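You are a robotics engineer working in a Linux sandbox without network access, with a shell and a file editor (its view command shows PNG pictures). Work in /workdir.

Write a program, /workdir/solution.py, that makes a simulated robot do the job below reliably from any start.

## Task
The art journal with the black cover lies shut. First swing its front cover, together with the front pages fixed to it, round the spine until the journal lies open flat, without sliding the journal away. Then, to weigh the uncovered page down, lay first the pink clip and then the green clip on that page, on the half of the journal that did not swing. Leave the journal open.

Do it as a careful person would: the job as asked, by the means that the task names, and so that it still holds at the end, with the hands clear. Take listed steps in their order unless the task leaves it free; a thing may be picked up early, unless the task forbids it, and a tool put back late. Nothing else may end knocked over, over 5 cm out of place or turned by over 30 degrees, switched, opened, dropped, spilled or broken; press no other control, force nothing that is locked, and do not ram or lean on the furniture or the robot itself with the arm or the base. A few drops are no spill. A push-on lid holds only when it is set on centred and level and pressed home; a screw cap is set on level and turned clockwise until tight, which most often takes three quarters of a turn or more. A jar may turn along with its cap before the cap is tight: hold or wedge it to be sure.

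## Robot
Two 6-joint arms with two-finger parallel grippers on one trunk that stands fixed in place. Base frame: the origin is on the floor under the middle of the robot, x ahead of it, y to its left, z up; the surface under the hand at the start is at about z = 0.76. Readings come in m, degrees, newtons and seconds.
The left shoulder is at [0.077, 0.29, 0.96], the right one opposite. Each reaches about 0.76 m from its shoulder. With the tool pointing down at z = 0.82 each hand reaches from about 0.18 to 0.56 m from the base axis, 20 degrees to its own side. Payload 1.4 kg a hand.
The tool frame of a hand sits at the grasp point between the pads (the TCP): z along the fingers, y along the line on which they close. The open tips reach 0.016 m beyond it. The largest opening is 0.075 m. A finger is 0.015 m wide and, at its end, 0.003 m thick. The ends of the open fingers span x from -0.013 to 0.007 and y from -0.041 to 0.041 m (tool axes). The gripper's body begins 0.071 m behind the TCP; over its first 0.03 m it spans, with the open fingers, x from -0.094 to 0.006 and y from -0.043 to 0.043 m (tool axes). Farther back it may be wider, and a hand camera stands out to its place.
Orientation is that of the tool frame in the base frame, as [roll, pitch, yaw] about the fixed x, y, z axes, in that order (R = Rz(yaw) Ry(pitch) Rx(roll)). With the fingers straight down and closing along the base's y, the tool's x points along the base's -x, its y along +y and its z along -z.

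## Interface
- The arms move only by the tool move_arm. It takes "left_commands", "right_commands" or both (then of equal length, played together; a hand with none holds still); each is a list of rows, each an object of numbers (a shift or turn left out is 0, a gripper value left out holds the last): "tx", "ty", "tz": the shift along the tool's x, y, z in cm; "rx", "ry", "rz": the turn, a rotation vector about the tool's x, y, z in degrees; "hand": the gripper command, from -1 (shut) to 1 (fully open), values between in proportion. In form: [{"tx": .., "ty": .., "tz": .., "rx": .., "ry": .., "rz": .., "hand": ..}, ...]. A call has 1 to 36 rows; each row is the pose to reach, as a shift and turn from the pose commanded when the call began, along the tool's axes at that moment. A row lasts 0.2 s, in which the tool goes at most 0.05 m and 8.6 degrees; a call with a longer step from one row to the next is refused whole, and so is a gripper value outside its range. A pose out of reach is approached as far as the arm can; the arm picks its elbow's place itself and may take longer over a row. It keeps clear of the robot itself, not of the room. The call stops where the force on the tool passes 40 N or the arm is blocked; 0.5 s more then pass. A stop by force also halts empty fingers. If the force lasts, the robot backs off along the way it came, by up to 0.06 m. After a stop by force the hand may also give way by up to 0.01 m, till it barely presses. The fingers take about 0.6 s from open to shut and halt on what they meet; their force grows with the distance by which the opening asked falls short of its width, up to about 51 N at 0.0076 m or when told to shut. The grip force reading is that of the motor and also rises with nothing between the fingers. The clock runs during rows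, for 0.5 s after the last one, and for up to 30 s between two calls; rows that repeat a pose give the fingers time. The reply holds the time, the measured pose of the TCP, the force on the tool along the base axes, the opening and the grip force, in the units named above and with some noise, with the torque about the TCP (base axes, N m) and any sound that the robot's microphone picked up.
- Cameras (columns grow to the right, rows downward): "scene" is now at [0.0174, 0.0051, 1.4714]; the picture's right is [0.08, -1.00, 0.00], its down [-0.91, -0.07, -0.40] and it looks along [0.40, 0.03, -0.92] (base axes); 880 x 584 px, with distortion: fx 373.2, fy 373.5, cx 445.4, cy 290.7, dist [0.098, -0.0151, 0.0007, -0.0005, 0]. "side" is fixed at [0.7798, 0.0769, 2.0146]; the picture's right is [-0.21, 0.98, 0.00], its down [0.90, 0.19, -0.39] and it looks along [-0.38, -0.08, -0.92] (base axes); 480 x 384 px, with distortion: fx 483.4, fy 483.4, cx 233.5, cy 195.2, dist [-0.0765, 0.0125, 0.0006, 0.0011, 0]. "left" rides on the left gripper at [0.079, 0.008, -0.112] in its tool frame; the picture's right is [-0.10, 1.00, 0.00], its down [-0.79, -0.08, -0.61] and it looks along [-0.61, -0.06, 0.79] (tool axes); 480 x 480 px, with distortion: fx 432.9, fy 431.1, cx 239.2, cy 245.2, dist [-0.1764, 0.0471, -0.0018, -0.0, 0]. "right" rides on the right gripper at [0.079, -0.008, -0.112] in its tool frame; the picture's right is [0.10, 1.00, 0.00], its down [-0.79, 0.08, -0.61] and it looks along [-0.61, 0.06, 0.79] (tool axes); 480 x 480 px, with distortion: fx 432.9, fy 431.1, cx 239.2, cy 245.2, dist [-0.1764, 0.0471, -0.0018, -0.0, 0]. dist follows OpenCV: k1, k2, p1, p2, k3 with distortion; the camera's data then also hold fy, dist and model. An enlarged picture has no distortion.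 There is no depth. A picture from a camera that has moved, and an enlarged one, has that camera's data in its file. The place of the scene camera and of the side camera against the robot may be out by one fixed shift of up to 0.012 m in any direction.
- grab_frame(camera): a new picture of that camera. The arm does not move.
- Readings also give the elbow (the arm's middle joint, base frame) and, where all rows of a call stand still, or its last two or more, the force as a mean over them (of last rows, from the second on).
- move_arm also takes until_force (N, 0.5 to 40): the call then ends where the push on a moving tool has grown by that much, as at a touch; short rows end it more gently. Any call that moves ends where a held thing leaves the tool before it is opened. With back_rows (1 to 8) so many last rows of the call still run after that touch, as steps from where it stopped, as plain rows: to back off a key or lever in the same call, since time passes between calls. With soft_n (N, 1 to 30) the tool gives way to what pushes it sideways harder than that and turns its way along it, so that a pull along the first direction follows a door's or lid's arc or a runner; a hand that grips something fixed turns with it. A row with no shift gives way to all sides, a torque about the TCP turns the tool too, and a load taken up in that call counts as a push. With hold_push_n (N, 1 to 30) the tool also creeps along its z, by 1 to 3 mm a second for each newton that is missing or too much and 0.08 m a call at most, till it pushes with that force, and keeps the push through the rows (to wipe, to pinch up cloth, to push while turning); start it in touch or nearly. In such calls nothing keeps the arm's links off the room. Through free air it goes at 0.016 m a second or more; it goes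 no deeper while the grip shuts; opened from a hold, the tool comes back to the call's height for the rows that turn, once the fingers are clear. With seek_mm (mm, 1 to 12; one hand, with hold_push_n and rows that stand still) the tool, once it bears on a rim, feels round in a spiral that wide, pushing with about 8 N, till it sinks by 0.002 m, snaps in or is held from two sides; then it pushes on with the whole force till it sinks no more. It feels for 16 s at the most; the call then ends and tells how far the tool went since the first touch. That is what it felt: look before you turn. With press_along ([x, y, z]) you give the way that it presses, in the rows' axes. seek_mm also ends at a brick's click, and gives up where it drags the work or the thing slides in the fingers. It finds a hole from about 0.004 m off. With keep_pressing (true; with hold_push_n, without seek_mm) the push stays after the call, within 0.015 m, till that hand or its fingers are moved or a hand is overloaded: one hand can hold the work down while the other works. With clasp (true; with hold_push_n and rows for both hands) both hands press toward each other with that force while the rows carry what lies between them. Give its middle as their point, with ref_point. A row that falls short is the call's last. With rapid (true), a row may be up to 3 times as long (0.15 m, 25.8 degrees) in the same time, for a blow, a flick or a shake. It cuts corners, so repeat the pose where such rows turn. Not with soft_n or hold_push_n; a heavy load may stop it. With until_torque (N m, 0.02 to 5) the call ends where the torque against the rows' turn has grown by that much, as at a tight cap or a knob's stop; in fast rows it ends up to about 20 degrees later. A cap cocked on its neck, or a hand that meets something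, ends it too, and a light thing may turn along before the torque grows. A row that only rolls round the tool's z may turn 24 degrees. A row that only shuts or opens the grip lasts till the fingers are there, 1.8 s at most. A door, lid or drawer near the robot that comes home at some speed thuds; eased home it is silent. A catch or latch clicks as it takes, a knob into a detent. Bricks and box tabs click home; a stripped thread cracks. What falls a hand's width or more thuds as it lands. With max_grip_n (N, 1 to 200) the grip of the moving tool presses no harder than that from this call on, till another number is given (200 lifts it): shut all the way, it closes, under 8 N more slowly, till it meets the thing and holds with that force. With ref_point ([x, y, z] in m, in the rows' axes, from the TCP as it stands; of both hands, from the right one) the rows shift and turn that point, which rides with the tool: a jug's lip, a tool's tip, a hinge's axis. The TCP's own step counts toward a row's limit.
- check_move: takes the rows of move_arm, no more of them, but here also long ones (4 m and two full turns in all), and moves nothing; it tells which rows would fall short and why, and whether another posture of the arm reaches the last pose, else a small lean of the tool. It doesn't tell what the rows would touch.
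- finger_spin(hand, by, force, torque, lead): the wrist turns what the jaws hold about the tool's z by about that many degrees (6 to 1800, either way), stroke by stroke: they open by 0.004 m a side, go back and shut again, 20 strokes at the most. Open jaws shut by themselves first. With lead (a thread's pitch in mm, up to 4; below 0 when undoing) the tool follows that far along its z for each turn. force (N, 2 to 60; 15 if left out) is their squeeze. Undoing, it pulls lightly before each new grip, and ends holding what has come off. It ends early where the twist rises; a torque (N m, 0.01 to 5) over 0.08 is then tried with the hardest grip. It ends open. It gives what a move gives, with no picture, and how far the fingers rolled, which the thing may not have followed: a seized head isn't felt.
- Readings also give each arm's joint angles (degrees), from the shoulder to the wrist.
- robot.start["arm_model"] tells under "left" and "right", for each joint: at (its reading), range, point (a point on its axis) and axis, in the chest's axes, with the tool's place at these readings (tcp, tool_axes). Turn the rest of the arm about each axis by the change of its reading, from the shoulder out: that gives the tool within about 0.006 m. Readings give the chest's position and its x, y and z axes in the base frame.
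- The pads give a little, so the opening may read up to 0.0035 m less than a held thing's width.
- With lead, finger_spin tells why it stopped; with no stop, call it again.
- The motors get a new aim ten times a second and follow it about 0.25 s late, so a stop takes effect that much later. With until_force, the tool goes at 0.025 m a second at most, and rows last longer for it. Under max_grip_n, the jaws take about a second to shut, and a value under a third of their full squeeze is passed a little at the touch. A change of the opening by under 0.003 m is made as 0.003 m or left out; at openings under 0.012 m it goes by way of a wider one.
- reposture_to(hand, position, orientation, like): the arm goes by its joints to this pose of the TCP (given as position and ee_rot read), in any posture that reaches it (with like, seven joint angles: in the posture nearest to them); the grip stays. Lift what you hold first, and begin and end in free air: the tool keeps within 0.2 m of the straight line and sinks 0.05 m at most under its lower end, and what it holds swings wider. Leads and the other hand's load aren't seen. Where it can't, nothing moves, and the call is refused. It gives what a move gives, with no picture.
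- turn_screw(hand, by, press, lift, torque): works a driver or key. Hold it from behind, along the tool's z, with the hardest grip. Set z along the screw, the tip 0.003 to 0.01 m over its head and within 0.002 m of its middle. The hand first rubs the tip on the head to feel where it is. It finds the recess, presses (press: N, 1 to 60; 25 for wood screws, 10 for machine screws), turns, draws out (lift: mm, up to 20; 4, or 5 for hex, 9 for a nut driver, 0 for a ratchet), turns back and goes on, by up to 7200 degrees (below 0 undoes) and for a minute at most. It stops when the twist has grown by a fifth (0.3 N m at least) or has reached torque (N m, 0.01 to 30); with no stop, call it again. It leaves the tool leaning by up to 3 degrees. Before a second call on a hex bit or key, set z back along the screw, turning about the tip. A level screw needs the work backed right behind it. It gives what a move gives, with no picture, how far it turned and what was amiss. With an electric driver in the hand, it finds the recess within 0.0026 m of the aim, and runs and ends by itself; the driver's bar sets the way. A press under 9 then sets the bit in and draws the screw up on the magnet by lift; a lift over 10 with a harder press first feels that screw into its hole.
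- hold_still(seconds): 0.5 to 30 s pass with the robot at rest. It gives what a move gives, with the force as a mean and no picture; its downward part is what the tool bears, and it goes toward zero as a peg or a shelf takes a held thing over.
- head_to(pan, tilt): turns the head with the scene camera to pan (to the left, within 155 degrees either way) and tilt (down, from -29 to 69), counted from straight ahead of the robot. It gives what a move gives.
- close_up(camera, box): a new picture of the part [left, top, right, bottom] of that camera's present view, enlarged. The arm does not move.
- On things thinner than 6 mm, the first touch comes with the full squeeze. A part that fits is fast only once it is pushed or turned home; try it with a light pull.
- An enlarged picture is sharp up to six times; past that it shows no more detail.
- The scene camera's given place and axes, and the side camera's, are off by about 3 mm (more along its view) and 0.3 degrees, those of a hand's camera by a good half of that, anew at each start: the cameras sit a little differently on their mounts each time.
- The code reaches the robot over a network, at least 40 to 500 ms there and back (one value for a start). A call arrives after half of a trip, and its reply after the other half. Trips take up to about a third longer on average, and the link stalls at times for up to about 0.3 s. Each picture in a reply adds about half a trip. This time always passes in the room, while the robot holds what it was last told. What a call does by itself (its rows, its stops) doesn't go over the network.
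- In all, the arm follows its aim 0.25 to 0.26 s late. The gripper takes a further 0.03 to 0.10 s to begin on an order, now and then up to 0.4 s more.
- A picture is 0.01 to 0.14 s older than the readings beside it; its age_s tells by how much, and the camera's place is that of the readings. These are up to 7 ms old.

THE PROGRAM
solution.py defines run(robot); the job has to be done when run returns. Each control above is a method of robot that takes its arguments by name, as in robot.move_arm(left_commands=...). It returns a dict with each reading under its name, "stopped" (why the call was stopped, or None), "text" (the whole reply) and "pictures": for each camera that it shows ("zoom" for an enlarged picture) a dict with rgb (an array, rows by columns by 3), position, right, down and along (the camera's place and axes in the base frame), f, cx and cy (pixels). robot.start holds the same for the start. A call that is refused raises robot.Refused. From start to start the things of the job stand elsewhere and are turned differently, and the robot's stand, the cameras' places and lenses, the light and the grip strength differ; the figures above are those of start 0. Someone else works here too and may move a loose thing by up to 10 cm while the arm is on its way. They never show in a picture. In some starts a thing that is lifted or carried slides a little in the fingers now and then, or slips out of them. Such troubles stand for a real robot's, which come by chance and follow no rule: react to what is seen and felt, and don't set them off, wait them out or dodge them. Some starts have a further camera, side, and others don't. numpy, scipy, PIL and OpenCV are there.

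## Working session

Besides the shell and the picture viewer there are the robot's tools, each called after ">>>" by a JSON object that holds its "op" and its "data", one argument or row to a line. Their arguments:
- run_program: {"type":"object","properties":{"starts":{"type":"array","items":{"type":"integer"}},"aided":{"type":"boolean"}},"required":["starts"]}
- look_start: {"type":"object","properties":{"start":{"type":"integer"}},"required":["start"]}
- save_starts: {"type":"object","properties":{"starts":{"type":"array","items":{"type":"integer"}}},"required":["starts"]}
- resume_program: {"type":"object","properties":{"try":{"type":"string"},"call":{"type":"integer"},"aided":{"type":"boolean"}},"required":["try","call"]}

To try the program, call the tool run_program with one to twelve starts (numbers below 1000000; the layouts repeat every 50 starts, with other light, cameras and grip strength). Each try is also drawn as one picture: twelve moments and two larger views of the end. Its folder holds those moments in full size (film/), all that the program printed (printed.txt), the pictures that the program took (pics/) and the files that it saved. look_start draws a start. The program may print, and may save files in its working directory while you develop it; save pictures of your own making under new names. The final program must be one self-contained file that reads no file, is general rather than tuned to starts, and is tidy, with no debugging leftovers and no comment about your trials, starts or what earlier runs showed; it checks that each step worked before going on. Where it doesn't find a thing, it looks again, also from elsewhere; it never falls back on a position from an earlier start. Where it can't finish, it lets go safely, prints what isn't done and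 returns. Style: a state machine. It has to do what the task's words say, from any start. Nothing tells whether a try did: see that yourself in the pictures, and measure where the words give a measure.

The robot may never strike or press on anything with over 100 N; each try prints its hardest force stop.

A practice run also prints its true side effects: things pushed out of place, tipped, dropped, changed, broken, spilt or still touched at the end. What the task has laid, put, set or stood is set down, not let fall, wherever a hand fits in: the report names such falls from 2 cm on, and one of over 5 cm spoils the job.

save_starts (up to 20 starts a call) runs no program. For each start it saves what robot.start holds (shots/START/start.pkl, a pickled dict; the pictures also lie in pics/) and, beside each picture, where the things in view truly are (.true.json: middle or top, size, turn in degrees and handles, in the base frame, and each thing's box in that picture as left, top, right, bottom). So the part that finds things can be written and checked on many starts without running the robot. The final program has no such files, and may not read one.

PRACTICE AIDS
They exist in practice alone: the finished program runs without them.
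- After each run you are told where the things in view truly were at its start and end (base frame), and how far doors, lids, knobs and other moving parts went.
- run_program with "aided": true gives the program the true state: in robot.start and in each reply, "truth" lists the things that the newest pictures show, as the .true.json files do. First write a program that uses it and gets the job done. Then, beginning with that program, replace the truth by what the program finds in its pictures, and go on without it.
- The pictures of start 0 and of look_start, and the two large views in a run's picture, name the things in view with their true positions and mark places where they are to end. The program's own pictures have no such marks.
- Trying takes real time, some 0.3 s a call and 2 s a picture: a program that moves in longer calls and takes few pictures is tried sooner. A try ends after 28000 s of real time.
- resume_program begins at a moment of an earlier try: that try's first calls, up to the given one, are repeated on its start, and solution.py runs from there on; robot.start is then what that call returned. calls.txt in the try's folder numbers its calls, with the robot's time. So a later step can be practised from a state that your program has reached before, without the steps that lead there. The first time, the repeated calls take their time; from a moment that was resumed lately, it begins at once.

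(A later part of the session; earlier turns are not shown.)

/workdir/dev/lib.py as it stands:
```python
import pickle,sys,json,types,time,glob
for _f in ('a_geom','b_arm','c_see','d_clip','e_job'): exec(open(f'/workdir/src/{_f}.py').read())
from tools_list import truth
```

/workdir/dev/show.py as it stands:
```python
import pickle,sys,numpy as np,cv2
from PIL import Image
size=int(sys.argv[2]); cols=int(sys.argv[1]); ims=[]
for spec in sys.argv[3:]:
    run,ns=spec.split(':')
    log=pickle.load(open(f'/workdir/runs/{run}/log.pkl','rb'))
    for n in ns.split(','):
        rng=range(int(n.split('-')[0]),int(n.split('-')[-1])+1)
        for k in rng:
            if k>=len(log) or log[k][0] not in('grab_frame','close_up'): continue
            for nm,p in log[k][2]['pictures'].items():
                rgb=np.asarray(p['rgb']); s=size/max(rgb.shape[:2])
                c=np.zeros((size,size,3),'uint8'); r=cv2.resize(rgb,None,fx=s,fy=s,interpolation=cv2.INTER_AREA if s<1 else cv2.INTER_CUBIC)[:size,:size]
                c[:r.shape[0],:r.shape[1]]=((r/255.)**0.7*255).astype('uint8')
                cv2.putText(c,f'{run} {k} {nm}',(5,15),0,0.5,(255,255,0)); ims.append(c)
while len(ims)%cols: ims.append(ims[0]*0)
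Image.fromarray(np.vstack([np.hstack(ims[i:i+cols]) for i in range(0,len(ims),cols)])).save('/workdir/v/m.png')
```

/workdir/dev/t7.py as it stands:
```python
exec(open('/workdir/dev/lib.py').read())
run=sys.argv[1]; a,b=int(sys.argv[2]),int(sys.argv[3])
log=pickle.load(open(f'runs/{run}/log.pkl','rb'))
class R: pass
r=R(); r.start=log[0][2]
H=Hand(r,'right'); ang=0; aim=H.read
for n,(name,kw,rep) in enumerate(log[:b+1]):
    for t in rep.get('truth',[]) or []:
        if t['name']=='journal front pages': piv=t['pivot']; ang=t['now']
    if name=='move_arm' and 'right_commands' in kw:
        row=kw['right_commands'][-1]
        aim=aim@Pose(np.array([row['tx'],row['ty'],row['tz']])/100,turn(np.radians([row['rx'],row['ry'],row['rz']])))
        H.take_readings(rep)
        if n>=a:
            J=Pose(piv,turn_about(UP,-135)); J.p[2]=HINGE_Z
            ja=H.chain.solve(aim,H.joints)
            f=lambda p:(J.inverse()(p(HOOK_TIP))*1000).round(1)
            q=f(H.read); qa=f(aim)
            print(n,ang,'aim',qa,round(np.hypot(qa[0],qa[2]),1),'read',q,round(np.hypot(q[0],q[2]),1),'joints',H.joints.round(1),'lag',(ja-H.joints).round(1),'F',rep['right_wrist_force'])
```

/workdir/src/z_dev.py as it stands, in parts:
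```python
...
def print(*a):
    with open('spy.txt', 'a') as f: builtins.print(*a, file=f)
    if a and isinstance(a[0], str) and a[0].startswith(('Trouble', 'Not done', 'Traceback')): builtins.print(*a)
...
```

>>> {"op": "run_program", "data": {
  "starts": [53,54,57,60,66,68,70,73,74,77],
  "aided": true
}}

```text
start 53: the program ran to its end; ended at 169 s after 88 calls; force stops 0; side effects: none; picture: runs/014_start53/film.png
truly, at the start (base frame, m): journal front pages middle [0.567, -0.027, 0.777], turned to -0.0 degrees (shut 0.0, open 183.0); pink clip middle [0.377, -0.211, 0.768], turned -5.0 degrees; art journal middle [0.568, -0.029, 0.767], turned -135.0 degrees; green clip middle [0.466, -0.225, 0.768], turned 8.0 degrees; pink clip jaw middle [0.38, -0.212, 0.778], turned to -0.0 degrees (shut 0.0, open 34.0); green clip jaw middle [0.469, -0.225, 0.778], turned to -0.0 degrees (shut 0.0, open 34.0); pen cap middle [0.471, -0.35, 0.769], turned -175.0 degrees; written journal page middle [0.568, -0.026, 0.773], turned to -0.0 degrees (shut 0.0, open 181.0); blank journal page middle [0.568, -0.026, 0.773], turned to -0.0 degrees (shut 0.0, open 181.0); ballpoint pen middle [0.539, -0.343, 0.768], turned -175.0 degrees; kraft art board middle [0.302, -0.521, 0.761], turned -42.0 degrees
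truly, at the end (base frame, m): journal front pages middle [0.665, 0.071, 0.767], turned to 182.1 degrees (shut 0.0, open 183.0); pink clip middle [0.6, -0.065, 0.782], turned 25.0 degrees; art journal middle [0.569, -0.027, 0.767], turned -135.0 degrees; green clip middle [0.536, -0.004, 0.781], turned 31.0 degrees; kraft art board middle [0.302, -0.521, 0.761], turned -42.0 degrees; pen cap middle [0.471, -0.35, 0.769], turned -175.0 degrees; paint towel middle [0.51, -0.48, 0.774], its own corners [[0.541, -0.372, 0.766], [0.53, -0.375, 0.772], [0.519, -0.367, 0.776], [0.544, -0.377, 0.783]], 27% lying open; ballpoint pen middle [0.539, -0.343, 0.768], turned -175.0 degrees; wooden stamp middle [0.202, -0.654, 0.773], turned -138.0 degrees; wooden stamp middle [0.255, -0.707, 0.773], turned -131.0 degrees; heat tool middle [0.442, -0.725, 0.784], turned 163.0 degrees
truly, parts that move: journal front pages turns from 0 (shut) to 183 (open) degrees: -0 at the start, -0 to 182.1 on the way, 182.1 at the end; pink clip jaw turns from 0 (shut) to 34 (open) degrees: -0 at the start, -0 to -0 on the way, -0 at the end; green clip jaw turns from 0 (shut) to 34 (open) degrees: -0 at the start, -0 to 1.6 on the way, -0 at the end; written journal page turns from 0 (shut) to 181 (open) degrees: -0 at the start, -0 to -0 on the way, -0 at the end; blank journal page turns from 0 (shut) to 181 (open) degrees: -0 at the start, -0 to -0 on the way, -0 at the end; stamp case lid turns from 0 (shut) to 175 (open) degrees: -0 at the start, -0 to -0 on the way, -0 at the end
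Trouble in pick: the green clip is not where it was

start 54: the program ran to its end; ended at 202 s after 109 calls; force stops 0; side effects: none; picture: runs/014_start54/film.png
truly, at the start (base frame, m): journal front pages middle [0.496, -0.027, 0.777], turned to -0.0 degrees (shut 0.0, open 183.0); pink clip middle [0.276, -0.105, 0.768], turned 114.0 degrees; art journal middle [0.498, -0.029, 0.767], turned -135.0 degrees; green clip middle [0.463, -0.158, 0.768], turned -70.0 degrees; pink clip jaw middle [0.275, -0.103, 0.778], turned to -0.0 degrees (shut 0.0, open 34.0); green clip jaw middle [0.464, -0.161, 0.778], turned to -0.0 degrees (shut 0.0, open 34.0); written journal page middle [0.497, -0.026, 0.773], turned to -0.0 degrees (shut 0.0, open 181.0); blank journal page middle [0.497, -0.026, 0.773], turned to -0.0 degrees (shut 0.0, open 181.0); pen cap middle [0.4, -0.35, 0.769], turned -175.0 degrees; ballpoint pen middle [0.469, -0.343, 0.768], turned -175.0 degrees; paint towel middle [0.439, -0.48, 0.774], its own corners [[0.47, -0.372, 0.766], [0.459, -0.375, 0.772], [0.449, -0.367, 0.776], [0.474, -0.377, 0.783]], 27% lying open
truly, at the end (base frame, m): journal front pages middle [0.592, 0.069, 0.767], turned to 182.1 degrees (shut 0.0, open 183.0); pink clip middle [0.513, -0.063, 0.782], turned 26.0 degrees; art journal middle [0.498, -0.029, 0.767], turned -135.0 degrees; green clip middle [0.459, -0.008, 0.781], turned 38.0 degrees; pen cap middle [0.4, -0.35, 0.769], turned -175.0 degrees; kraft art board middle [0.231, -0.521, 0.761], turned -42.0 degrees; paint towel middle [0.439, -0.48, 0.774], its own corners [[0.47, -0.372, 0.766], [0.459, -0.375, 0.772], [0.449, -0.367, 0.776], [0.474, -0.377, 0.783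]], 27% lying open; ballpoint pen middle [0.469, -0.343, 0.768], turned -175.0 degrees; heat tool switch middle [0.396, -0.732, 0.812], slid to 0.0 (shut 0.0, open 0.012); wooden stamp middle [0.184, -0.707, 0.773], turned -131.0 degrees; heat tool middle [0.371, -0.725, 0.784], turned 163.0 degrees; cling stamp middle [0.624, -0.489, 0.769], turned -135.0 degrees; stamp case lid middle [0.643, -0.573, 0.784], turned to -0.0 degrees (shut 0.0, open 175.0); heart stamp set middle [0.664, -0.543, 0.789], turned -134.0 degrees
truly, parts that move: journal front pages turns from 0 (shut) to 183 (open) degrees: -0 at the start, -0 to 182.1 on the way, 182.1 at the end; pink clip jaw turns from 0 (shut) to 34 (open) degrees: -0 at the start, -0 to -0 on the way, -0 at the end; green clip jaw turns from 0 (shut) to 34 (open) degrees: -0 at the start, -0 to -0 on the way, -0 at the end; written journal page turns from 0 (shut) to 181 (open) degrees: -0 at the start, -0 to -0 on the way, -0 at the end; blank journal page turns from 0 (shut) to 181 (open) degrees: -0 at the start, -0 to -0 on the way, -0 at the end; heat tool switch slides from 0 (shut) to 12 (open) mm: 0 at the start, 0 to 0 on the way, 0 at the end; stamp case lid turns from 0 (shut) to 175 (open) degrees: -0 at the start, -0 to -0 on the way, -0 at the end
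Trouble in carry: the right arm stopped: stopped in row 5 (right hand): the held thing left the tool; the commanded pose is now the measured one
Trouble in carry: the right arm stopped: stopped in row 5 (right hand): the held thing left the tool; the commanded pose is now the measured one

start 57: the program ran to its end; ended at 167 s after 89 calls; force stops 0; side effects: none; picture: runs/014_start57/film.png
truly, at the start (base frame, m): journal front pages middle [0.567, 0.044, 0.777], turned to -0.0 degrees (shut 0.0, open 183.0); pink clip middle [0.385, -0.037, 0.768], turned 147.0 degrees; art journal middle [0.568, 0.042, 0.767], turned -135.0 degrees; green clip middle [0.476, -0.148, 0.768], turned 170.0 degrees; pink clip jaw middle [0.383, -0.036, 0.778], turned to -0.0 degrees (shut 0.0, open 34.0); green clip jaw middle [0.473, -0.147, 0.778], turned to -0.0 degrees (shut 0.0, open 34.0); written journal page middle [0.568, 0.045, 0.773], turned to -0.0 degrees (shut 0.0, open 181.0); blank journal page middle [0.568, 0.045, 0.773], turned to -0.0 degrees (shut 0.0, open 181.0); pen cap middle [0.471, -0.28, 0.769], turned -175.0 degrees; ballpoint pen middle [0.539, -0.272, 0.768], turned -175.0 degrees; kraft art board middle [0.302, -0.45, 0.761], turned -42.0 degrees
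truly, at the end (base frame, m): journal front pages middle [0.663, 0.141, 0.767], turned to 182.1 degrees (shut 0.0, open 183.0); pink clip middle [0.592, 0.012, 0.782], turned -152.0 degrees; art journal middle [0.569, 0.043, 0.767], turned -135.0 degrees; green clip middle [0.532, 0.065, 0.781], turned -144.0 degrees; kraft art board middle [0.302, -0.45, 0.761], turned -42.0 degrees; wooden stamp middle [0.202, -0.583, 0.773], turned -138.0 degrees; paint towel middle [0.51, -0.409, 0.774], its own corners [[0.541, -0.301, 0.766], [0.53, -0.304, 0.772], [0.519, -0.296, 0.776], [0.544, -0.306, 0.783]], 27% lying open; pen cap middle [0.471, -0.28, 0.769], turned -175.0 degrees; wooden stamp middle [0.255, -0.636, 0.773], turned -131.0 degrees; ballpoint pen middle [0.539, -0.272, 0.768], turned -175.0 degrees; heat tool middle [0.442, -0.654, 0.784], turned 163.0 degrees; blue clip jaw middle [0.349, -0.766, 0.778], turned to -0.0 degrees (shut 0.0, open 34.0); blue clip middle [0.347, -0.764, 0.768], turned -51.0 degrees
truly, parts that move: journal front pages turns from 0 (shut) to 183 (open) degrees: -0 at the start, -0 to 182.1 on the way, 182.1 at the end; pink clip jaw turns from 0 (shut) to 34 (open) degrees: -0 at the start, -0 to -0 on the way, -0 at the end; green clip jaw turns from 0 (shut) to 34 (open) degrees: -0 at the start, -0 to -0 on the way, -0 at the end; written journal page turns from 0 (shut) to 181 (open) degrees: -0 at the start, -0 to -0 on the way, -0 at the end; blank journal page turns from 0 (shut) to 181 (open) degrees: -0 at the start, -0 to -0 on the way, -0 at the end; blue clip jaw turns from 0 (shut) to 34 (open) degrees: -0 at the start, -0 to -0 on the way, -0 at the end; stamp case lid turns from 0 (shut) to 175 (open) degrees: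 -0 at the start, -0 to -0 on the way, -0 at the end

start 60: the program ran to its end; ended at 164 s after 83 calls; force stops 0; side effects: none; picture: runs/014_start60/film.png
truly, at the start (base frame, m): journal front pages middle [0.536, 0.038, 0.777], turned to -0.0 degrees (shut 0.0, open 183.0); pink clip middle [0.313, -0.139, 0.768], turned 110.0 degrees; art journal middle [0.538, 0.035, 0.767], turned -134.0 degrees; green clip middle [0.391, -0.021, 0.768], turned -10.0 degrees; pink clip jaw middle [0.312, -0.136, 0.778], turned to -0.0 degrees (shut 0.0, open 34.0); green clip jaw middle [0.394, -0.021, 0.778], turned to -0.0 degrees (shut 0.0, open 34.0); pen cap middle [0.4, -0.28, 0.769], turned -175.0 degrees; ballpoint pen middle [0.469, -0.272, 0.768], turned -175.0 degrees; written journal page middle [0.537, 0.039, 0.773], turned to -0.0 degrees (shut 0.0, open 181.0); blank journal page middle [0.537, 0.039, 0.773], turned to -0.0 degrees (shut 0.0, open 181.0); paint towel middle [0.439, -0.41, 0.774], its own corners [[0.47, -0.301, 0.766], [0.459, -0.304, 0.772], [0.449, -0.296, 0.776], [0.474, -0.307, 0.783]], 27% lying open; kraft art board middle [0.231, -0.45, 0.761], turned -42.0 degrees
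truly, at the end (base frame, m): journal front pages middle [0.632, 0.138, 0.768], turned to 182.1 degrees (shut 0.0, open 183.0); pink clip middle [0.56, -0.001, 0.782], turned 30.0 degrees; art journal middle [0.541, 0.036, 0.767], turned -133.0 degrees; green clip middle [0.5, 0.048, 0.781], turned 39.0 degrees; kraft art board middle [0.231, -0.45, 0.761], turned -42.0 degrees; paint towel middle [0.439, -0.41, 0.774], its own corners [[0.47, -0.301, 0.766], [0.459, -0.304, 0.772], [0.449, -0.296, 0.776], [0.474, -0.307, 0.783]], 27% lying open; pen cap middle [0.4, -0.28, 0.769], turned -175.0 degrees; ballpoint pen middle [0.469, -0.272, 0.768], turned -175.0 degrees; heat tool switch middle [0.396, -0.662, 0.812], slid to 0.0 (shut 0.0, open 0.012); heat tool middle [0.371, -0.654, 0.784], turned 163.0 degrees; wooden stamp middle [0.117, -0.668, 0.773], turned -129.0 degrees; cling stamp middle [0.624, -0.418, 0.769], turned -135.0 degrees; stamp case lid middle [0.643, -0.502, 0.784], turned to -0.0 degrees (shut 0.0, open 175.0); stamp case middle [0.644, -0.502, 0.773], turned -136.0 degrees; heart stamp set middle [0.664, -0.473, 0.789], turned -134.0 degrees; rose stamp set middle [0.676, -0.468, 0.787], turned -137.0 degrees
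truly, parts that move: journal front pages turns from 0 (shut) to 183 (open) degrees: -0 at the start, -0 to 182.1 on the way, 182.1 at the end; pink clip jaw turns from 0 (shut) to 34 (open) degrees: -0 at the start, -0 to -0 on the way, -0 at the end; green clip jaw turns from 0 (shut) to 34 (open) degrees: -0 at the start, -0 to -0 on the way, -0 at the end; written journal page turns from 0 (shut) to 181 (open) degrees: -0 at the start, -0 to -0 on the way, -0 at the end; blank journal page turns from 0 (shut) to 181 (open) degrees: -0 at the start, -0 to -0 on the way, -0 at the end; stamp case lid turns from 0 (shut) to 175 (open) degrees: -0 at the start, -0 to -0 on the way, -0 at the end; heat tool switch slides from 0 (shut) to 12 (open) mm: 0 at the start, 0 to 0 on the way, 0 at the end

start 66: the program ran to its end; ended at 321 s after 239 calls; force stops 0; side effects: none; picture: runs/014_start66/film.png
truly, at the start (base frame, m): journal front pages middle [0.559, -0.001, 0.777], turned to -0.0 degrees (shut 0.0, open 183.0); pink clip middle [0.309, -0.172, 0.768], turned 171.0 degrees; art journal middle [0.561, -0.004, 0.767], turned -135.0 degrees; green clip middle [0.432, -0.056, 0.768], turned 93.0 degrees; pink clip jaw middle [0.306, -0.171, 0.778], turned to -0.0 degrees (shut 0.0, open 34.0); green clip jaw middle [0.432, -0.053, 0.778], turned to -0.0 degrees (shut 0.0, open 34.0); pen cap middle [0.436, -0.315, 0.769], turned -175.0 degrees; ballpoint pen middle [0.504, -0.308, 0.768], turned -175.0 degrees; written journal page middle [0.56, 0.0, 0.773], turned to -0.0 degrees (shut 0.0, open 181.0); blank journal page middle [0.56, 0.0, 0.773], turned to -0.0 degrees (shut 0.0, open 181.0); kraft art board middle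 [0.267, -0.486, 0.761], turned -42.0 degrees; paint towel middle [0.474, -0.445, 0.774], its own corners [[0.505, -0.337, 0.766], [0.495, -0.339, 0.772], [0.484, -0.331, 0.776], [0.509, -0.342, 0.783]], 27% lying open
truly, at the end (base frame, m): journal front pages middle [0.655, 0.095, 0.768], turned to 182.1 degrees (shut 0.0, open 183.0); pink clip middle [0.309, -0.172, 0.768], turned 171.0 degrees; art journal middle [0.561, -0.003, 0.767], turned -135.0 degrees; green clip middle [0.415, -0.104, 0.768], turned 91.0 degrees; kraft art board middle [0.267, -0.486, 0.761], turned -42.0 degrees; pen cap middle [0.436, -0.315, 0.769], turned -175.0 degrees; paint towel middle [0.474, -0.445, 0.774], its own corners [[0.505, -0.337, 0.766], [0.495, -0.339, 0.772], [0.484, -0.331, 0.776], [0.509, -0.342, 0.783]], 27% lying open; ballpoint pen middle [0.504, -0.308, 0.768], turned -175.0 degrees; pink clip jaw middle [0.306, -0.171, 0.778], turned to -0.0 degrees (shut 0.0, open 34.0); wooden stamp middle [0.166, -0.619, 0.773], turned -138.0 degrees; wooden stamp middle [0.219, -0.672, 0.773], turned -131.0 degrees; heat tool switch middle [0.432, -0.697, 0.812], slid to 0.0 (shut 0.0, open 0.012); heat tool middle [0.406, -0.689, 0.784], turned 163.0 degrees; green clip jaw middle [0.415, -0.1, 0.778], turned to -0.0 degrees (shut 0.0, open 34.0); wooden stamp middle [0.152, -0.704, 0.773], turned -129.0 degrees; cling stamp middle [0.66, -0.454, 0.769], turned -135.0 degrees
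truly, parts that move: journal front pages turns from 0 (shut) to 183 (open) degrees: -0 at the start, -0 to 182.1 on the way, 182.1 at the end; pink clip jaw turns from 0 (shut) to 34 (open) degrees: -0 at the start, -0 to -0 on the way, -0 at the end; green clip jaw turns from 0 (shut) to 34 (open) degrees: -0 at the start, -0 to -0 on the way, -0 at the end; written journal page turns from 0 (shut) to 181 (open) degrees: -0 at the start, -0 to -0 on the way, -0 at the end; blank journal page turns from 0 (shut) to 181 (open) degrees: -0 at the start, -0 to -0 on the way, -0 at the end; heat tool switch slides from 0 (shut) to 12 (open) mm: 0 at the start, 0 to 0 on the way, 0 at the end
Trouble in pick: the green clip is not where it was
Trouble in pick: the right arm stopped: it fell short
Trouble in pick: the right arm stopped: it fell short
Trouble in pick: the right arm stopped: it fell short
Trouble in pick: the right arm stopped: it fell short
Trouble in pick: the right arm stopped: it fell short
Trouble in pick: the right arm stopped: it fell short
Trouble in pick: the right arm stopped: it fell short
Trouble in pick: the right arm stopped: it fell short
Trouble in pick: the right arm stopped: it fell short
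Trouble in pick: the right arm stopped: it fell short
Trouble in pick: the right arm stopped: it fell short
Trouble in pick: the right arm stopped: it fell short
Trouble in pick: the right arm stopped: it fell short
Trouble in pick: the right arm stopped: it fell short
Trouble in pick: the right arm stopped: it fell short
Trouble in pick: the right arm stopped: it fell short
Not done: the pink clip is not laid; the green clip is not laid.

start 68: the program ran to its end; ended at 212 s after 128 calls; force stops 0; side effects: none; picture: runs/014_start68/film.png
truly, at the start (base frame, m): journal front pages middle [0.532, 0.009, 0.777], turned to -0.0 degrees (shut 0.0, open 183.0); pink clip middle [0.371, -0.033, 0.768], turned 125.0 degrees; art journal middle [0.533, 0.006, 0.767], turned -135.0 degrees; green clip middle [0.346, -0.167, 0.768], turned -163.0 degrees; green clip jaw middle [0.344, -0.168, 0.778], turned to -0.0 degrees (shut 0.0, open 34.0); pink clip jaw middle [0.369, -0.03, 0.778], turned to -0.0 degrees (shut 0.0, open 34.0); written journal page middle [0.533, 0.01, 0.773], turned to -0.0 degrees (shut 0.0, open 181.0); blank journal page middle [0.533, 0.01, 0.773], turned to -0.0 degrees (shut 0.0, open 181.0); pen cap middle [0.436, -0.315, 0.769], turned -175.0 degrees; ballpoint pen middle [0.504, -0.308, 0.768], turned -175.0 degrees
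truly, at the end (base frame, m): journal front pages middle [0.63, 0.108, 0.767], turned to 182.1 degrees (shut 0.0, open 183.0); pink clip middle [0.557, -0.02, 0.782], turned 29.0 degrees; art journal middle [0.536, 0.009, 0.767], turned -135.0 degrees; green clip middle [0.5, 0.033, 0.781], turned -143.0 degrees; kraft art board middle [0.267, -0.486, 0.761], turned -42.0 degrees; pen cap middle [0.436, -0.315, 0.769], turned -175.0 degrees; paint towel middle [0.474, -0.445, 0.774], its own corners [[0.505, -0.337, 0.766], [0.495, -0.339, 0.772], [0.484, -0.332, 0.776], [0.509, -0.342, 0.783]], 27% lying open; ballpoint pen middle [0.504, -0.308, 0.768], turned -175.0 degrees; wooden stamp middle [0.166, -0.619, 0.773], turned -138.0 degrees; wooden stamp middle [0.219, -0.672, 0.773], turned -131.0 degrees; heat tool switch middle [0.431, -0.697, 0.812], slid to 0.0 (shut 0.0, open 0.012); heat tool middle [0.406, -0.689, 0.784], turned 163.0 degrees; cling stamp middle [0.66, -0.454, 0.769], turned -135.0 degrees
truly, parts that move: journal front pages turns from 0 (shut) to 183 (open) degrees: -0 at the start, -0 to 182.1 on the way, 182.1 at the end; green clip jaw turns from 0 (shut) to 34 (open) degrees: -0 at the start, -0 to -0 on the way, -0 at the end; pink clip jaw turns from 0 (shut) to 34 (open) degrees: -0 at the start, -0 to -0 on the way, -0 at the end; written journal page turns from 0 (shut) to 181 (open) degrees: -0 at the start, -0 to -0 on the way, -0 at the end; blank journal page turns from 0 (shut) to 181 (open) degrees: -0 at the start, -0 to -0 on the way, -0 at the end; blue clip jaw turns from 0 (shut) to 34 (open) degrees: -0 at the start, -0 to -0 on the way, -0 at the end; heat tool switch slides from 0 (shut) to 12 (open) mm: 0 at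 the start, 0 to 0 on the way, 0 at the end
Trouble in carry: the right arm stopped: it fell short
Trouble in pick: the pink clip is not where it was

start 70: the program ran to its end; ended at 154 s after 99 calls; force stops 0; side effects: none; picture: runs/014_start70/film.png
truly, at the start (base frame, m): journal front pages middle [0.532, -0.062, 0.777], turned to -0.0 degrees (shut 0.0, open 183.0); pink clip middle [0.3, -0.148, 0.768], turned 123.0 degrees; art journal middle [0.533, -0.064, 0.767], turned -135.0 degrees; green clip middle [0.371, -0.141, 0.768], turned 112.0 degrees; pink clip jaw middle [0.298, -0.146, 0.778], turned to -0.0 degrees (shut 0.0, open 34.0); green clip jaw middle [0.37, -0.138, 0.778], turned to -0.0 degrees (shut 0.0, open 34.0); written journal page middle [0.533, -0.061, 0.773], turned to -0.0 degrees (shut 0.0, open 181.0); blank journal page middle [0.533, -0.061, 0.773], turned to -0.0 degrees (shut 0.0, open 181.0); pen cap middle [0.436, -0.386, 0.769], turned -175.0 degrees; ballpoint pen middle [0.504, -0.378, 0.768], turned -175.0 degrees
truly, at the end (base frame, m): journal front pages middle [0.629, 0.035, 0.767], turned to 182.1 degrees (shut 0.0, open 183.0); pink clip middle [0.55, -0.094, 0.782], turned -159.0 degrees; art journal middle [0.534, -0.063, 0.767], turned -135.0 degrees; green clip middle [0.496, -0.038, 0.781], turned 31.0 degrees; pen cap middle [0.436, -0.386, 0.769], turned -175.0 degrees; kraft art board middle [0.267, -0.556, 0.761], turned -42.0 degrees; ballpoint pen middle [0.504, -0.378, 0.768], turned -175.0 degrees; paint towel middle [0.474, -0.516, 0.774], its own corners [[0.505, -0.408, 0.766], [0.495, -0.41, 0.772], [0.484, -0.402, 0.776], [0.509, -0.413, 0.783]],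 27% lying open; wooden stamp middle [0.166, -0.689, 0.773], turned -138.0 degrees; wooden stamp middle [0.219, -0.742, 0.773], turned -131.0 degrees; heat tool switch middle [0.431, -0.768, 0.812], slid to 0.0 (shut 0.0, open 0.012); heat tool middle [0.406, -0.76, 0.784], turned 163.0 degrees; pink clip jaw middle [0.547, -0.095, 0.792], turned to -0.0 degrees (shut 0.0, open 34.0); cling stamp middle [0.66, -0.525, 0.769], turned -135.0 degrees
truly, parts that move: journal front pages turns from 0 (shut) to 183 (open) degrees: -0 at the start, -0 to 182.1 on the way, 182.1 at the end; pink clip jaw turns from 0 (shut) to 34 (open) degrees: -0 at the start, -0 to -0 on the way, -0 at the end; green clip jaw turns from 0 (shut) to 34 (open) degrees: -0 at the start, -0 to 0.1 on the way, -0 at the end; written journal page turns from 0 (shut) to 181 (open) degrees: -0 at the start, -0 to -0 on the way, -0 at the end; blank journal page turns from 0 (shut) to 181 (open) degrees: -0 at the start, -0 to -0 on the way, -0 at the end; heat tool switch slides from 0 (shut) to 12 (open) mm: 0 at the start, 0 to 0 on the way, 0 at the end

start 73: the program ran to its end; ended at 136 s after 80 calls; force stops 0; side effects: none; picture: runs/014_start73/film.png
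truly, at the start (base frame, m): journal front pages middle [0.567, 0.044, 0.777], turned to -0.0 degrees (shut 0.0, open 183.0); pink clip middle [0.339, -0.093, 0.768], turned 121.0 degrees; art journal middle [0.568, 0.042, 0.767], turned -135.0 degrees; green clip middle [0.532, -0.076, 0.768], turned -92.0 degrees; pink clip jaw middle [0.338, -0.091, 0.778], turned to -0.0 degrees (shut 0.0, open 34.0); green clip jaw middle [0.532, -0.079, 0.778], turned to -0.0 degrees (shut 0.0, open 34.0); written journal page middle [0.568, 0.045, 0.773], turned to -0.0 degrees (shut 0.0, open 181.0); blank journal page middle [0.568, 0.045, 0.773], turned to -0.0 degrees (shut 0.0, open 181.0); pen cap middle [0.471, -0.28, 0.769], turned -175.0 degrees; ballpoint pen middle [0.539, -0.272, 0.768], turned -175.0 degrees
truly, at the end (base frame, m): journal front pages middle [0.669, 0.144, 0.768], turned to 182.1 degrees (shut 0.0, open 183.0); pink clip middle [0.589, 0.014, 0.782], turned 31.0 degrees; art journal middle [0.573, 0.047, 0.767], turned -136.0 degrees; green clip middle [0.531, 0.065, 0.781], turned -143.0 degrees; kraft art board middle [0.302, -0.45, 0.761], turned -42.0 degrees; wooden stamp middle [0.202, -0.583, 0.773], turned -138.0 degrees; paint towel middle [0.51, -0.41, 0.774], its own corners [[0.541, -0.301, 0.766], [0.53, -0.304, 0.772], [0.519, -0.296, 0.776], [0.544, -0.307, 0.783]], 27% lying open; pen cap middle [0.471, -0.28, 0.769], turned -175.0 degrees; wooden stamp middle [0.255, -0.636, 0.773], turned -131.0 degrees; ballpoint pen middle [0.539, -0.272, 0.768], turned -175.0 degrees; heat tool switch middle [0.467, -0.662, 0.812], slid to 0.0 (shut 0.0, open 0.012); heat tool middle [0.441, -0.654, 0.784], turned 163.0 degrees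; wooden stamp middle [0.187, -0.668, 0.773], turned -129.0 degrees; wooden stamp middle [0.24, -0.721, 0.773], turned -143.0 degrees; blue clip jaw middle [0.348, -0.766, 0.778], turned to -0.0 degrees (shut 0.0, open 34.0); blue clip middle [0.346, -0.764, 0.768], turned -51.0 degrees
truly, parts that move: journal front pages turns from 0 (shut) to 183 (open) degrees: -0 at the start, -0 to 182.1 on the way, 182.1 at the end; pink clip jaw turns from 0 (shut) to 34 (open) degrees: -0 at the start, -0 to -0 on the way, -0 at the end; green clip jaw turns from 0 (shut) to 34 (open) degrees: -0 at the start, -0 to -0 on the way, -0 at the end; written journal page turns from 0 (shut) to 181 (open) degrees: -0 at the start, -0 to -0 on the way, -0 at the end; blank journal page turns from 0 (shut) to 181 (open) degrees: -0 at the start, -0 to -0 on the way, -0 at the end; heat tool switch slides from 0 (shut) to 12 (open) mm: 0 at the start, 0 to 0 on the way, 0 at the end; blue clip jaw turns from 0 (shut) to 34 (open) degrees: -0 at the start, -0 to -0 on the way, -0 at the end; stamp case lid turns from 0 (shut) to 175 (open) degrees: -0 at the start, -0 to -0 on the way, -0 at the end

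start 74: the program ran to its end; ended at 150 s after 89 calls; force stops 0; side effects: none; picture: runs/014_start74/film.png
truly, at the start (base frame, m): journal front pages middle [0.496, -0.027, 0.777], turned to -0.0 degrees (shut 0.0, open 183.0); pink clip middle [0.316, -0.226, 0.768], turned -151.0 degrees; art journal middle [0.498, -0.029, 0.767], turned -135.0 degrees; green clip middle [0.368, -0.088, 0.768], turned -92.0 degrees; pink clip jaw middle [0.313, -0.227, 0.778], turned to -0.0 degrees (shut 0.0, open 34.0); green clip jaw middle [0.368, -0.091, 0.778], turned to -0.0 degrees (shut 0.0, open 34.0); pen cap middle [0.401, -0.35, 0.769], turned -175.0 degrees; ballpoint pen middle [0.469, -0.343, 0.768], turned -175.0 degrees; written journal page middle [0.497, -0.026, 0.773], turned to -0.0 degrees (shut 0.0, open 181.0); blank journal page middle [0.497, -0.026, 0.773], turned to -0.0 degrees (shut 0.0, open 181.0); paint towel middle [0.439, -0.48, 0.774], its own corners [[0.47, -0.372, 0.766], [0.459, -0.375, 0.772], [0.449, -0.367, 0.776], [0.474, -0.377, 0.783]], 27% lying open; kraft art board middle [0.231, -0.521, 0.761], turned -42.0 degrees
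truly, at the end (base frame, m): journal front pages middle [0.595, 0.071, 0.767], turned to 182.1 degrees (shut 0.0, open 183.0); pink clip middle [0.519, -0.058, 0.782], turned -153.0 degrees; art journal middle [0.5, -0.026, 0.767], turned -135.0 degrees; green clip middle [0.461, -0.007, 0.781], turned -145.0 degrees; pen cap middle [0.401, -0.35, 0.769], turned -175.0 degrees; paint towel middle [0.439, -0.48, 0.774], its own corners [[0.47, -0.372, 0.766], [0.459, -0.375, 0.772], [0.449, -0.367, 0.776], [0.474, -0.377, 0.783]], 27% lying open; kraft art board middle [0.231, -0.521, 0.761], turned -42.0 degrees; ballpoint pen middle [0.469, -0.343, 0.768], turned -175.0 degrees; wooden stamp middle [0.131, -0.654, 0.773], turned -138.0 degrees; heat tool switch middle [0.396, -0.732, 0.812], slid to 0.0 (shut 0.0, open 0.012); heat tool middle [0.371, -0.725, 0.784], turned 163.0 degrees; cling stamp middle [0.624, -0.489, 0.769], turned -135.0 degrees; stamp case lid middle [0.643, -0.573, 0.784], turned to -0.0 degrees (shut 0.0, open 175.0); heart stamp set middle [0.664, -0.543, 0.789], turned -133.0 degrees; stamp case middle [0.644, -0.573, 0.773], turned -136.0 degrees
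truly, parts that move: journal front pages turns from 0 (shut) to 183 (open) degrees: -0 at the start, -0 to 182.1 on the way, 182.1 at the end; pink clip jaw turns from 0 (shut) to 34 (open) degrees: -0 at the start, -0 to -0 on the way, -0 at the end; green clip jaw turns from 0 (shut) to 34 (open) degrees: -0 at the start, -0 to -0 on the way, -0 at the end; written journal page turns from 0 (shut) to 181 (open) degrees: -0 at the start, -0 to -0 on the way, -0 at the end; blank journal page turns from 0 (shut) to 181 (open) degrees: -0 at the start, -0 to -0 on the way, -0 at the end; stamp case lid turns from 0 (shut) to 175 (open) degrees: -0 at the start, -0 to -0 on the way, -0 at the end; heat tool switch slides from 0 (shut) to 12 (open) mm: 0 at the start, 0 to 0 on the way, 0 at the end
Trouble in pick: the green clip is not where it was

start 77: the program ran to its end; ended at 160 s after 111 calls; force stops 0; side effects: none; picture: runs/014_start77/film.png
truly, at the start (base frame, m): journal front pages middle [0.532, 0.009, 0.777], turned to -0.0 degrees (shut 0.0, open 183.0); pink clip middle [0.407, -0.095, 0.768], turned -127.0 degrees; art journal middle [0.533, 0.007, 0.767], turned -135.0 degrees; green clip middle [0.501, -0.127, 0.768], turned 2.0 degrees; pink clip jaw middle [0.405, -0.097, 0.778], turned to -0.0 degrees (shut 0.0, open 34.0); green clip jaw middle [0.504, -0.127, 0.778], turned to -0.0 degrees (shut 0.0, open 34.0); pen cap middle [0.436, -0.315, 0.769], turned -175.0 degrees; ballpoint pen middle [0.504, -0.308, 0.768], turned -175.0 degrees; written journal page middle [0.533, 0.01, 0.773], turned to -0.0 degrees (shut 0.0, open 181.0); blank journal page middle [0.533, 0.01, 0.773], turned to -0.0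 degrees (shut 0.0, open 181.0); paint towel middle [0.474, -0.445, 0.774], its own corners [[0.505, -0.337, 0.766], [0.495, -0.339, 0.772], [0.484, -0.331, 0.776], [0.509, -0.342, 0.783]], 27% lying open; kraft art board middle [0.267, -0.486, 0.761], turned -42.0 degrees
truly, at the end (base frame, m): journal front pages middle [0.63, 0.107, 0.767], turned to 182.1 degrees (shut 0.0, open 183.0); pink clip middle [0.556, -0.029, 0.782], turned -152.0 degrees; art journal middle [0.535, 0.009, 0.767], turned -135.0 degrees; green clip middle [0.5, 0.028, 0.781], turned 37.0 degrees; kraft art board middle [0.267, -0.486, 0.761], turned -42.0 degrees; pen cap middle [0.436, -0.315, 0.769], turned -175.0 degrees; paint towel middle [0.474, -0.445, 0.774], its own corners [[0.505, -0.337, 0.766], [0.495, -0.339, 0.772], [0.484, -0.331, 0.776], [0.509, -0.342, 0.783]], 27% lying open; ballpoint pen middle [0.504, -0.308, 0.768], turned -175.0 degrees; wooden stamp middle [0.219, -0.672, 0.773], turned -131.0 degrees; heat tool switch middle [0.432, -0.697, 0.812], slid to 0.0 (shut 0.0, open 0.012); heat tool middle [0.406, -0.689, 0.784], turned 163.0 degrees; cling stamp middle [0.66, -0.454, 0.769], turned -135.0 degrees
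truly, parts that move: journal front pages turns from 0 (shut) to 183 (open) degrees: -0 at the start, -0 to 182.1 on the way, 182.1 at the end; pink clip jaw turns from 0 (shut) to 34 (open) degrees: -0 at the start, -0 to -0 on the way, -0 at the end; green clip jaw turns from 0 (shut) to 34 (open) degrees: -0 at the start, -0 to 0.2 on the way, -0 at the end; written journal page turns from 0 (shut) to 181 (open) degrees: -0 at the start, -0 to -0 on the way, -0 at the end; blank journal page turns from 0 (shut) to 181 (open) degrees: -0 at the start, -0 to -0 on the way, -0 at the end; stamp case lid turns from 0 (shut) to 175 (open) degrees: -0 at the start, -0 to -0 on the way, -0 at the end; heat tool switch slides from 0 (shut) to 12 (open) mm: 0 at the start, 0 to 0 on the way, 0 at the end
```

```bash
cd /workdir; grep -v "journal (" runs/014_start66/spy.txt | sed -n 1,62p | cut -c1-260; echo; grep -v "journal (" runs/014_start68/spy.txt | cut -c1-260 | head -40
```

```text
[0 t0] survey
  # 4 pink ([0.309, -0.172, 0.768], 171.0, 0)
  # 4 green ([0.432, -0.056, 0.768], 93.0, 0)
[6 t6] calibrate
  cal [ 1.2 -0.4 -0.3 -1.4  3.3 -2.8] [ -4.1 -10.    1. ]
  cal [-1.  -0.1 -0.2  0.8 -0.7  0.5] [-1.4 -9.4  0.7]
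[18 t27] plan_opening
  skew None None
[18 t27] plan_move
  move green 15 [300.   19.8 -13.2]
[18 t27] pick
  # 22 green ([0.415, -0.104, 0.768], 91.0, 0)
Trouble in pick: the green clip is not where it was
[22 t34] put_down
[22 t34] back_off
[24 t37] survey
[27 t42] plan_opening
  skew 0 25
[27 t42] hook
  tip [146.4 -11.   -7.8] tabshift [ 0.9 -5.4  1.1] None
[35 t58] lift
  tip [ 88.5 -16.  108.2] tabshift [ 0.9 -5.4  1.1] 49
[44 t68] take_over
[49 t74] lay_open
[54 t93] survey
[56 t96] plan_move
  move pink 27 [82. 40.  0.]
[56 t96] pick
Trouble in pick: the right arm stopped: it fell short
[63 t104] put_down
[63 t104] back_off
[65 t108] survey
[67 t110] plan_move
  move pink 27 [82. 40.  0.]
[67 t110] pick
Trouble in pick: the right arm stopped: it fell short
[75 t119] put_down
[75 t119] back_off
[77 t122] survey
[79 t124] plan_move
  move pink 27 [82. 40.  0.]
[79 t124] pick
Trouble in pick: the right arm stopped: it fell short
[87 t134] put_down
[87 t134] back_off
[89 t137] survey
[91 t139] plan_move
  move pink 27 [82. 40.  0.]
[91 t139] pick
Trouble in pick: the right arm stopped: it fell short
[98 t147] put_down
[98 t147] back_off
[100 t150] survey
[102 t153] plan_move
  move pink 27 [82. 40.  0.]
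[102 t153] pick
Trouble in pick: the right arm stopped: it fell short
[110 t162] put_down
[110 t162] back_off
[112 t165] survey
[114 t168] plan_move
  move pink 27 [82. 40.  0.]

[0 t0] survey
  # 4 pink ([0.371, -0.033, 0.768], 125.0, 0)
  # 4 green ([0.346, -0.167, 0.768], -163.0, 0)
[6 t6] calibrate
  cal [-0.1 -0.5 -0.  -0.3  2.   0.9] [-8.5 -8.5  0.4]
  cal [-0.3 -0.6  0.  -1.1 -1.   0.8] [-7.1 -6.8 -0.5]
[18 t26] plan_opening
  skew None None
[18 t26] plan_move
  move pink 15 [420.1  19.9 -11. ]
[18 t26] pick
  width 0.0178 tip in clip [-3.7  0.3  3.6] side False err [-3.7  0.4]
[26 t40] carry
  release: width 0.0178 tip z -11.6
  # 31 pink ([0.295, -0.25, 0.77], 12.0, 1)
[33 t53] survey
[36 t55] plan_opening
  skew 0 25
[36 t55] hook
  tip [146.4 -11.7  -7.2] tabshift [-2.5  2.6  0.1] None
[43 t70] lift
  tip [ 85.9 -16.8 108. ] tabshift [-2.5  2.6  0.1] 50
[52 t80] take_over
[57 t86] lay_open
[62 t105] survey
[64 t108] plan_move
  move pink 24 [82. 40.  0.]
[64 t108] pick
  width 0.0156 tip in clip [-4.  -8.5  8.8] side False err [-2.5  4.2]
  # 74 pink ([0.295, -0.256, 0.768], 11.0, 0)
[74 t120] carry
Trouble in carry: the right arm stopped: it fell short
[76 t126] put_down
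  release: width 0.0156 tip z 15.7
  # 78 pink ([0.589, -0.072, 0.783], 23.0, 1)
[80 t132] back_off
[82 t135] survey
[84 t138] plan_move
  move pink 24 [82. 40.  0.]
[84 t138] pick
```

```bash
cd /workdir; grep -v "journal (" runs/014_start54/spy.txt | cut -c1-200 | tail -42
```

```text
[46 t84] survey
[48 t87] plan_move
  move pink 15 [82. 40.  0.]
[48 t87] pick
  width 0.0181 tip in clip [-3.2  0.5  3.1] side False err [ 3.2 -1.6]
[56 t101] carry
  # 57 STOP stopped in row 5 (right hand): the held thing left the tool; the commanded pose is now the measured one
  # 57 TEXT stopped in row 5 (right hand): the held thing left the tool; the commanded pose is now the measured one
  # 57 pink ([0.273, -0.101, 0.768], 117.0, 0)
Trouble in carry: the right arm stopped: stopped in row 5 (right hand): the held thing left the tool; the commanded pose is now the measured one
[57 t103] put_down
[57 t103] back_off
[59 t107] survey
[61 t112] plan_move
  move pink 15 [82. 40.  0.]
[61 t112] pick
  width 0.0189 tip in clip [-0.3  0.2  4.1] side False err [ 2.2 -2.2]
[69 t126] carry
  # 70 STOP stopped in row 5 (right hand): the held thing left the tool; the commanded pose is now the measured one
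  # 70 TEXT stopped in row 5 (right hand): the held thing left the tool; the commanded pose is now the measured one
  # 70 pink ([0.271, -0.082, 0.768], 129.0, 0)
Trouble in carry: the right arm stopped: stopped in row 5 (right hand): the held thing left the tool; the commanded pose is now the measured one
[70 t128] put_down
[70 t128] back_off
[72 t132] survey
[74 t137] plan_move
  move pink 15 [82. 40.  0.]
[74 t137] pick
  width 0.0191 tip in clip [-0.6  0.7  3.2] side False err [ 1.9 -2. ]
[82 t152] carry
  release: width 0.0191 tip z 5.1
  # 87 pink ([0.513, -0.063, 0.782], 26.0, 1)
[89 t166] survey
[91 t170] plan_move
  move green 15 [ 82. -40.   0.]
[91 t170] pick
  width 0.0184 tip in clip [-2.5 -1.9  1.9] side False err [  6.3 -11.6]
[100 t183] carry
  release: width 0.0181 tip z 4.2
  # 105 green ([0.459, -0.008, 0.782], 38.0, 2)
[107 t198] survey
The journal is open, both clips are on it.
```

```bash
cd /workdir; python dev/t7.py 014_start66 56 66 | cut -c1-200; python dev/t7.py 014_start68 64 77| cut -c1-200; python - <<'EOF'
import pickle
log=pickle.load(open('/workdir/runs/014_start66/log.pkl','rb'))
print(log[63][2]['text'])
print(log[0][2]['arm_model']['right'])
EOF
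python dev/show.py 3 560 014_start66:55,56,58,60 014_start54:47,48
```

```text
57 182.1 aim [ 353.3 -108.2   72.1] 360.6 read [ 353.5 -108.7   72.3] 360.8 joints [ 39.8  -8.7 141.4  28.4 110.6  45.7] lag [ 0.3 -0.3  0.4 -0.5  0.6  0.3] F [4.9, 2.4, 0.3]
59 182.1 aim [344.1 -92.6  26.9] 345.1 read [342.8 -91.4  30.2] 344.1 joints [ 35.8   0.8 144.6  13.8 108.9  39.3] lag [-0.1  0.6  0.1 -0.3 -0.5 -0.2] F [0.0, 3.2, 1.7]
61 182.1 aim [334.5 -82.3   3.4] 334.5 read [337.4 -86.3  15.7] 337.8 joints [ 34.8   4.9 144.9   9.1 108.5  38.2] lag [-1.1  3.4  0.  -3.5 -0.8 -1. ] F [-1.7, 1.5, 1.7]
62 182.1 aim [324.8 -70.4 -16.7] 325.2 read [337.2 -85.   16. ] 337.6 joints [ 34.5   4.9 144.8   9.1 108.4  37.9] lag [ -3.    9.9  -0.7 -10.   -1.5  -2.7] F [-1.8, 2.0, 2.5]
63 182.1 aim [324.6 -67.5 -19.4] 325.2 read [337.3 -84.8  14. ] 337.6 joints [ 34.4   5.4 144.8   8.7 108.4  37.9] lag [ -3.8  10.2  -0.9 -10.5  -2.1  -3.5] F [-0.8, 0.4, 2.5]
64 182.1 aim [335.7 -84.4  29.2] 337.0 read [ 353.3 -103.2   56.4] 357.8 joints [ 37.6  -6.  143.3  23.  108.8  41.1] lag [ -3.7   8.2   0.7 -11.2  -1.1  -3.4] F [0.7, -2.0, -2.6]
65 182.1 aim [339.5 -84.8  77. ] 348.1 read [ 355.5 -103.4  103.3] 370.2 joints [ 37.2 -11.9 136.   36.5 108.2  40.7] lag [ -4.3   6.    2.2 -10.5  -2.1  -4.1] F [-0.3, -0.2, -2.3]
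66 182.1 aim [486.8 103.1 170.7] 515.9 read [499.7  84.2 201.9] 538.9 joints [-22.3   2.9  98.3  74.1  90.9   1.1] lag [ 0.4  5.2  1.5 -6.5 -0.8  0.2] F [-5.8, 1.9, -3.3]
65 182.1 aim [431.6 -36.4  71. ] 437.4 read [428.9 -19.3  89.2] 438.1 joints [ 10.2 -20.3 144.4  34.9  92.1   1.8] lag [ 3.9 -2.8  6.5 -5.6  0.6  0.6] F [2.5, 0.9, 1.5]
67 182.1 aim [419.2 -28.   26.4] 420.0 read [418.9 -10.5  41.3] 420.9 joints [  9.5  -8.8 148.5  20.4  91.4   0.2] lag [ 3.6 -0.7  5.3 -6.5 -0.4 -0.7] F [0.2, 0.7, 2.2]
69 182.1 aim [408.7 -32.4   0.7] 408.7 read [407.7 -14.7  16. ] 408.0 joints [ 11.7  -2.9 151.4  10.1  90.8  -0.6] lag [ 3.7  0.8  4.9 -7.3  0.  -0.5] F [-0.1, -0.6, 3.4]
70 182.1 aim [403.5 -26.2 -18.6] 403.9 read [406.1 -11.3  -5.4] 406.1 joints [ 11.4   3.8 151.5   4.6  91.   -0.8] lag [ 4.   1.4  4.1 -7.6  0.8  0.2] F [-0.9, -0.2, 2.3]
71 182.1 aim [411.5 -34.6 -24.7] 412.2 read [405.5 -11.2  -5.2] 405.5 joints [ 11.4   3.8 151.5   4.4  91.   -0.8] lag [ 4.8  2.   5.5 -8.2  0.9  0.4] F [-1.1, 0.4, 1.4]
72 182.1 aim [415.  -39.7 -28.6] 416.0 read [405.4 -11.1  -5.8] 405.4 joints [ 11.6   3.8 151.6   4.1  91.2  -0.8] lag [ 5.5  2.6  6.2 -8.7  0.8  0.6] F [0.2, -0.6, 2.8]
73 182.1 aim [415.  -39.7 -28.6] 416.0 read [406.7 -10.9  -7.2] 406.8 joints [ 11.5   4.3 151.6   4.2  91.4  -0.8] lag [ 5.5  2.1  6.3 -8.8  0.6  0.6] F [-0.9, -0.7, -0.2]
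75 182.1 aim [403.9  -9.3  38.2] 405.7 read [402.1  19.7  55.6] 405.9 joints [  6.1  -3.3 139.7  24.3  90.7  -1.6] lag [ 5.3 -2.   6.9 -6.2  0.3  0.6] F [-0.2, 0.4, -2.8]
76 182.1 aim [66.   2.9 27.6] 71.5 read [82.8 60.5 40.9] 92.4 joints [23.4 76.2 16.4 67.2 90.3 -1.7] lag [  6.3  -8.3  19.9 -13.2   1.2   1.4] F [2.0, 1.3, -0.5]
77 182.1 aim [ 66.7   3.2 -20. ] 69.6 read [74.7 61.8 10. ] 75.4 joints [23.7 72.4 31.4 54.3 90.7 -1.3] lag [ 6.  -2.  10.6 -8.1  0.7  0.9] F [-9.6, -5.4, 1.4]
time: 104.4
left_position: [0.2966, 0.4111, 0.9982]
left_ee_rot: [-176.5, 2.6, -151.1]
left_wrist_force: [0.8, -0.1, -2.3]
left_moment: [-0.03, -0.05, 0.02]
left_width: 0.0746
left_gripper_force: 0.1
left_joint angles: [-27.5, 4.8, 0.0, 95.1, 77.4, 86.6, 1.4]
left_elbow: [0.097, 0.3201, 1.2229]
right_position: [0.3002, -0.168, 0.8035]
right_ee_rot: [-179.3, 27.7, 173.2]
right_wrist_force: [-0.8, 0.4, 2.5]
right_moment: [-0.06, 0.0, -0.03]
right_width: 0.044
right_gripper_force: 0.0
right_joint angles: [34.4, 5.3, 0.0, 144.8, 8.7, 108.4, 37.9]
right_elbow: [0.097, -0.275, 1.2229]
right hand out of reach, approached as far as the arm can: row 1 (row 1: the arm would meet the robot's body; short by 0.003 m and 0.0 degrees)
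right joints allow a turn about the tool's z of: [80.0, -170.0]
chest position: [-0.0, -0.0001, 0.9602]
chest axes: [[1.0, 0.0, 0.0], [0.0, 1.0, 0.0], [0.0, 0.0, 1.0]]
head pan, tilt: [-5.0, 57.9]
{'at': [27.16, 8.93, 0.0, 89.33, 81.69, 89.54, 27.01], 'range': [[-148.0, 173.0], [-88.0, 118.0], [0.0, 0.0], [2.0, 175.0], [-88.0, 88.0], [2.0, 178.0], [-118.0, 118.0]], 'point': [[0.06, -0.3, -0.0409], [0.0778, -0.2908, 0.0], [0.0778, -0.2908, 0.0], [0.1142, -0.2722, 0.2608], [0.3376, -0.1576, 0.285], [0.3728, -0.1395, 0.211], [0.3376, -0.1573, 0.1757]], 'axis': [[0.0, 0.0, 1.0], [-0.4564, 0.8898, 0.0], [0.0, 0.0, 0.0], [-0.4564, 0.8898, 0.0], [-0.4564, 0.8898, 0.0], [-0.8898, -0.4564, -0.0009], [-0.0028, 0.0076, -1.0]], 'slides': [False, False, False, False, False, False, False], 'tcp': [0.2932, -0.1564, 0.0448], 'tool_axes': [[-1.0, -0.0026, 0.0028], [-0.0026, 1.0, 0.0076], [-0.0028, 0.0076, -1.0]]}
```

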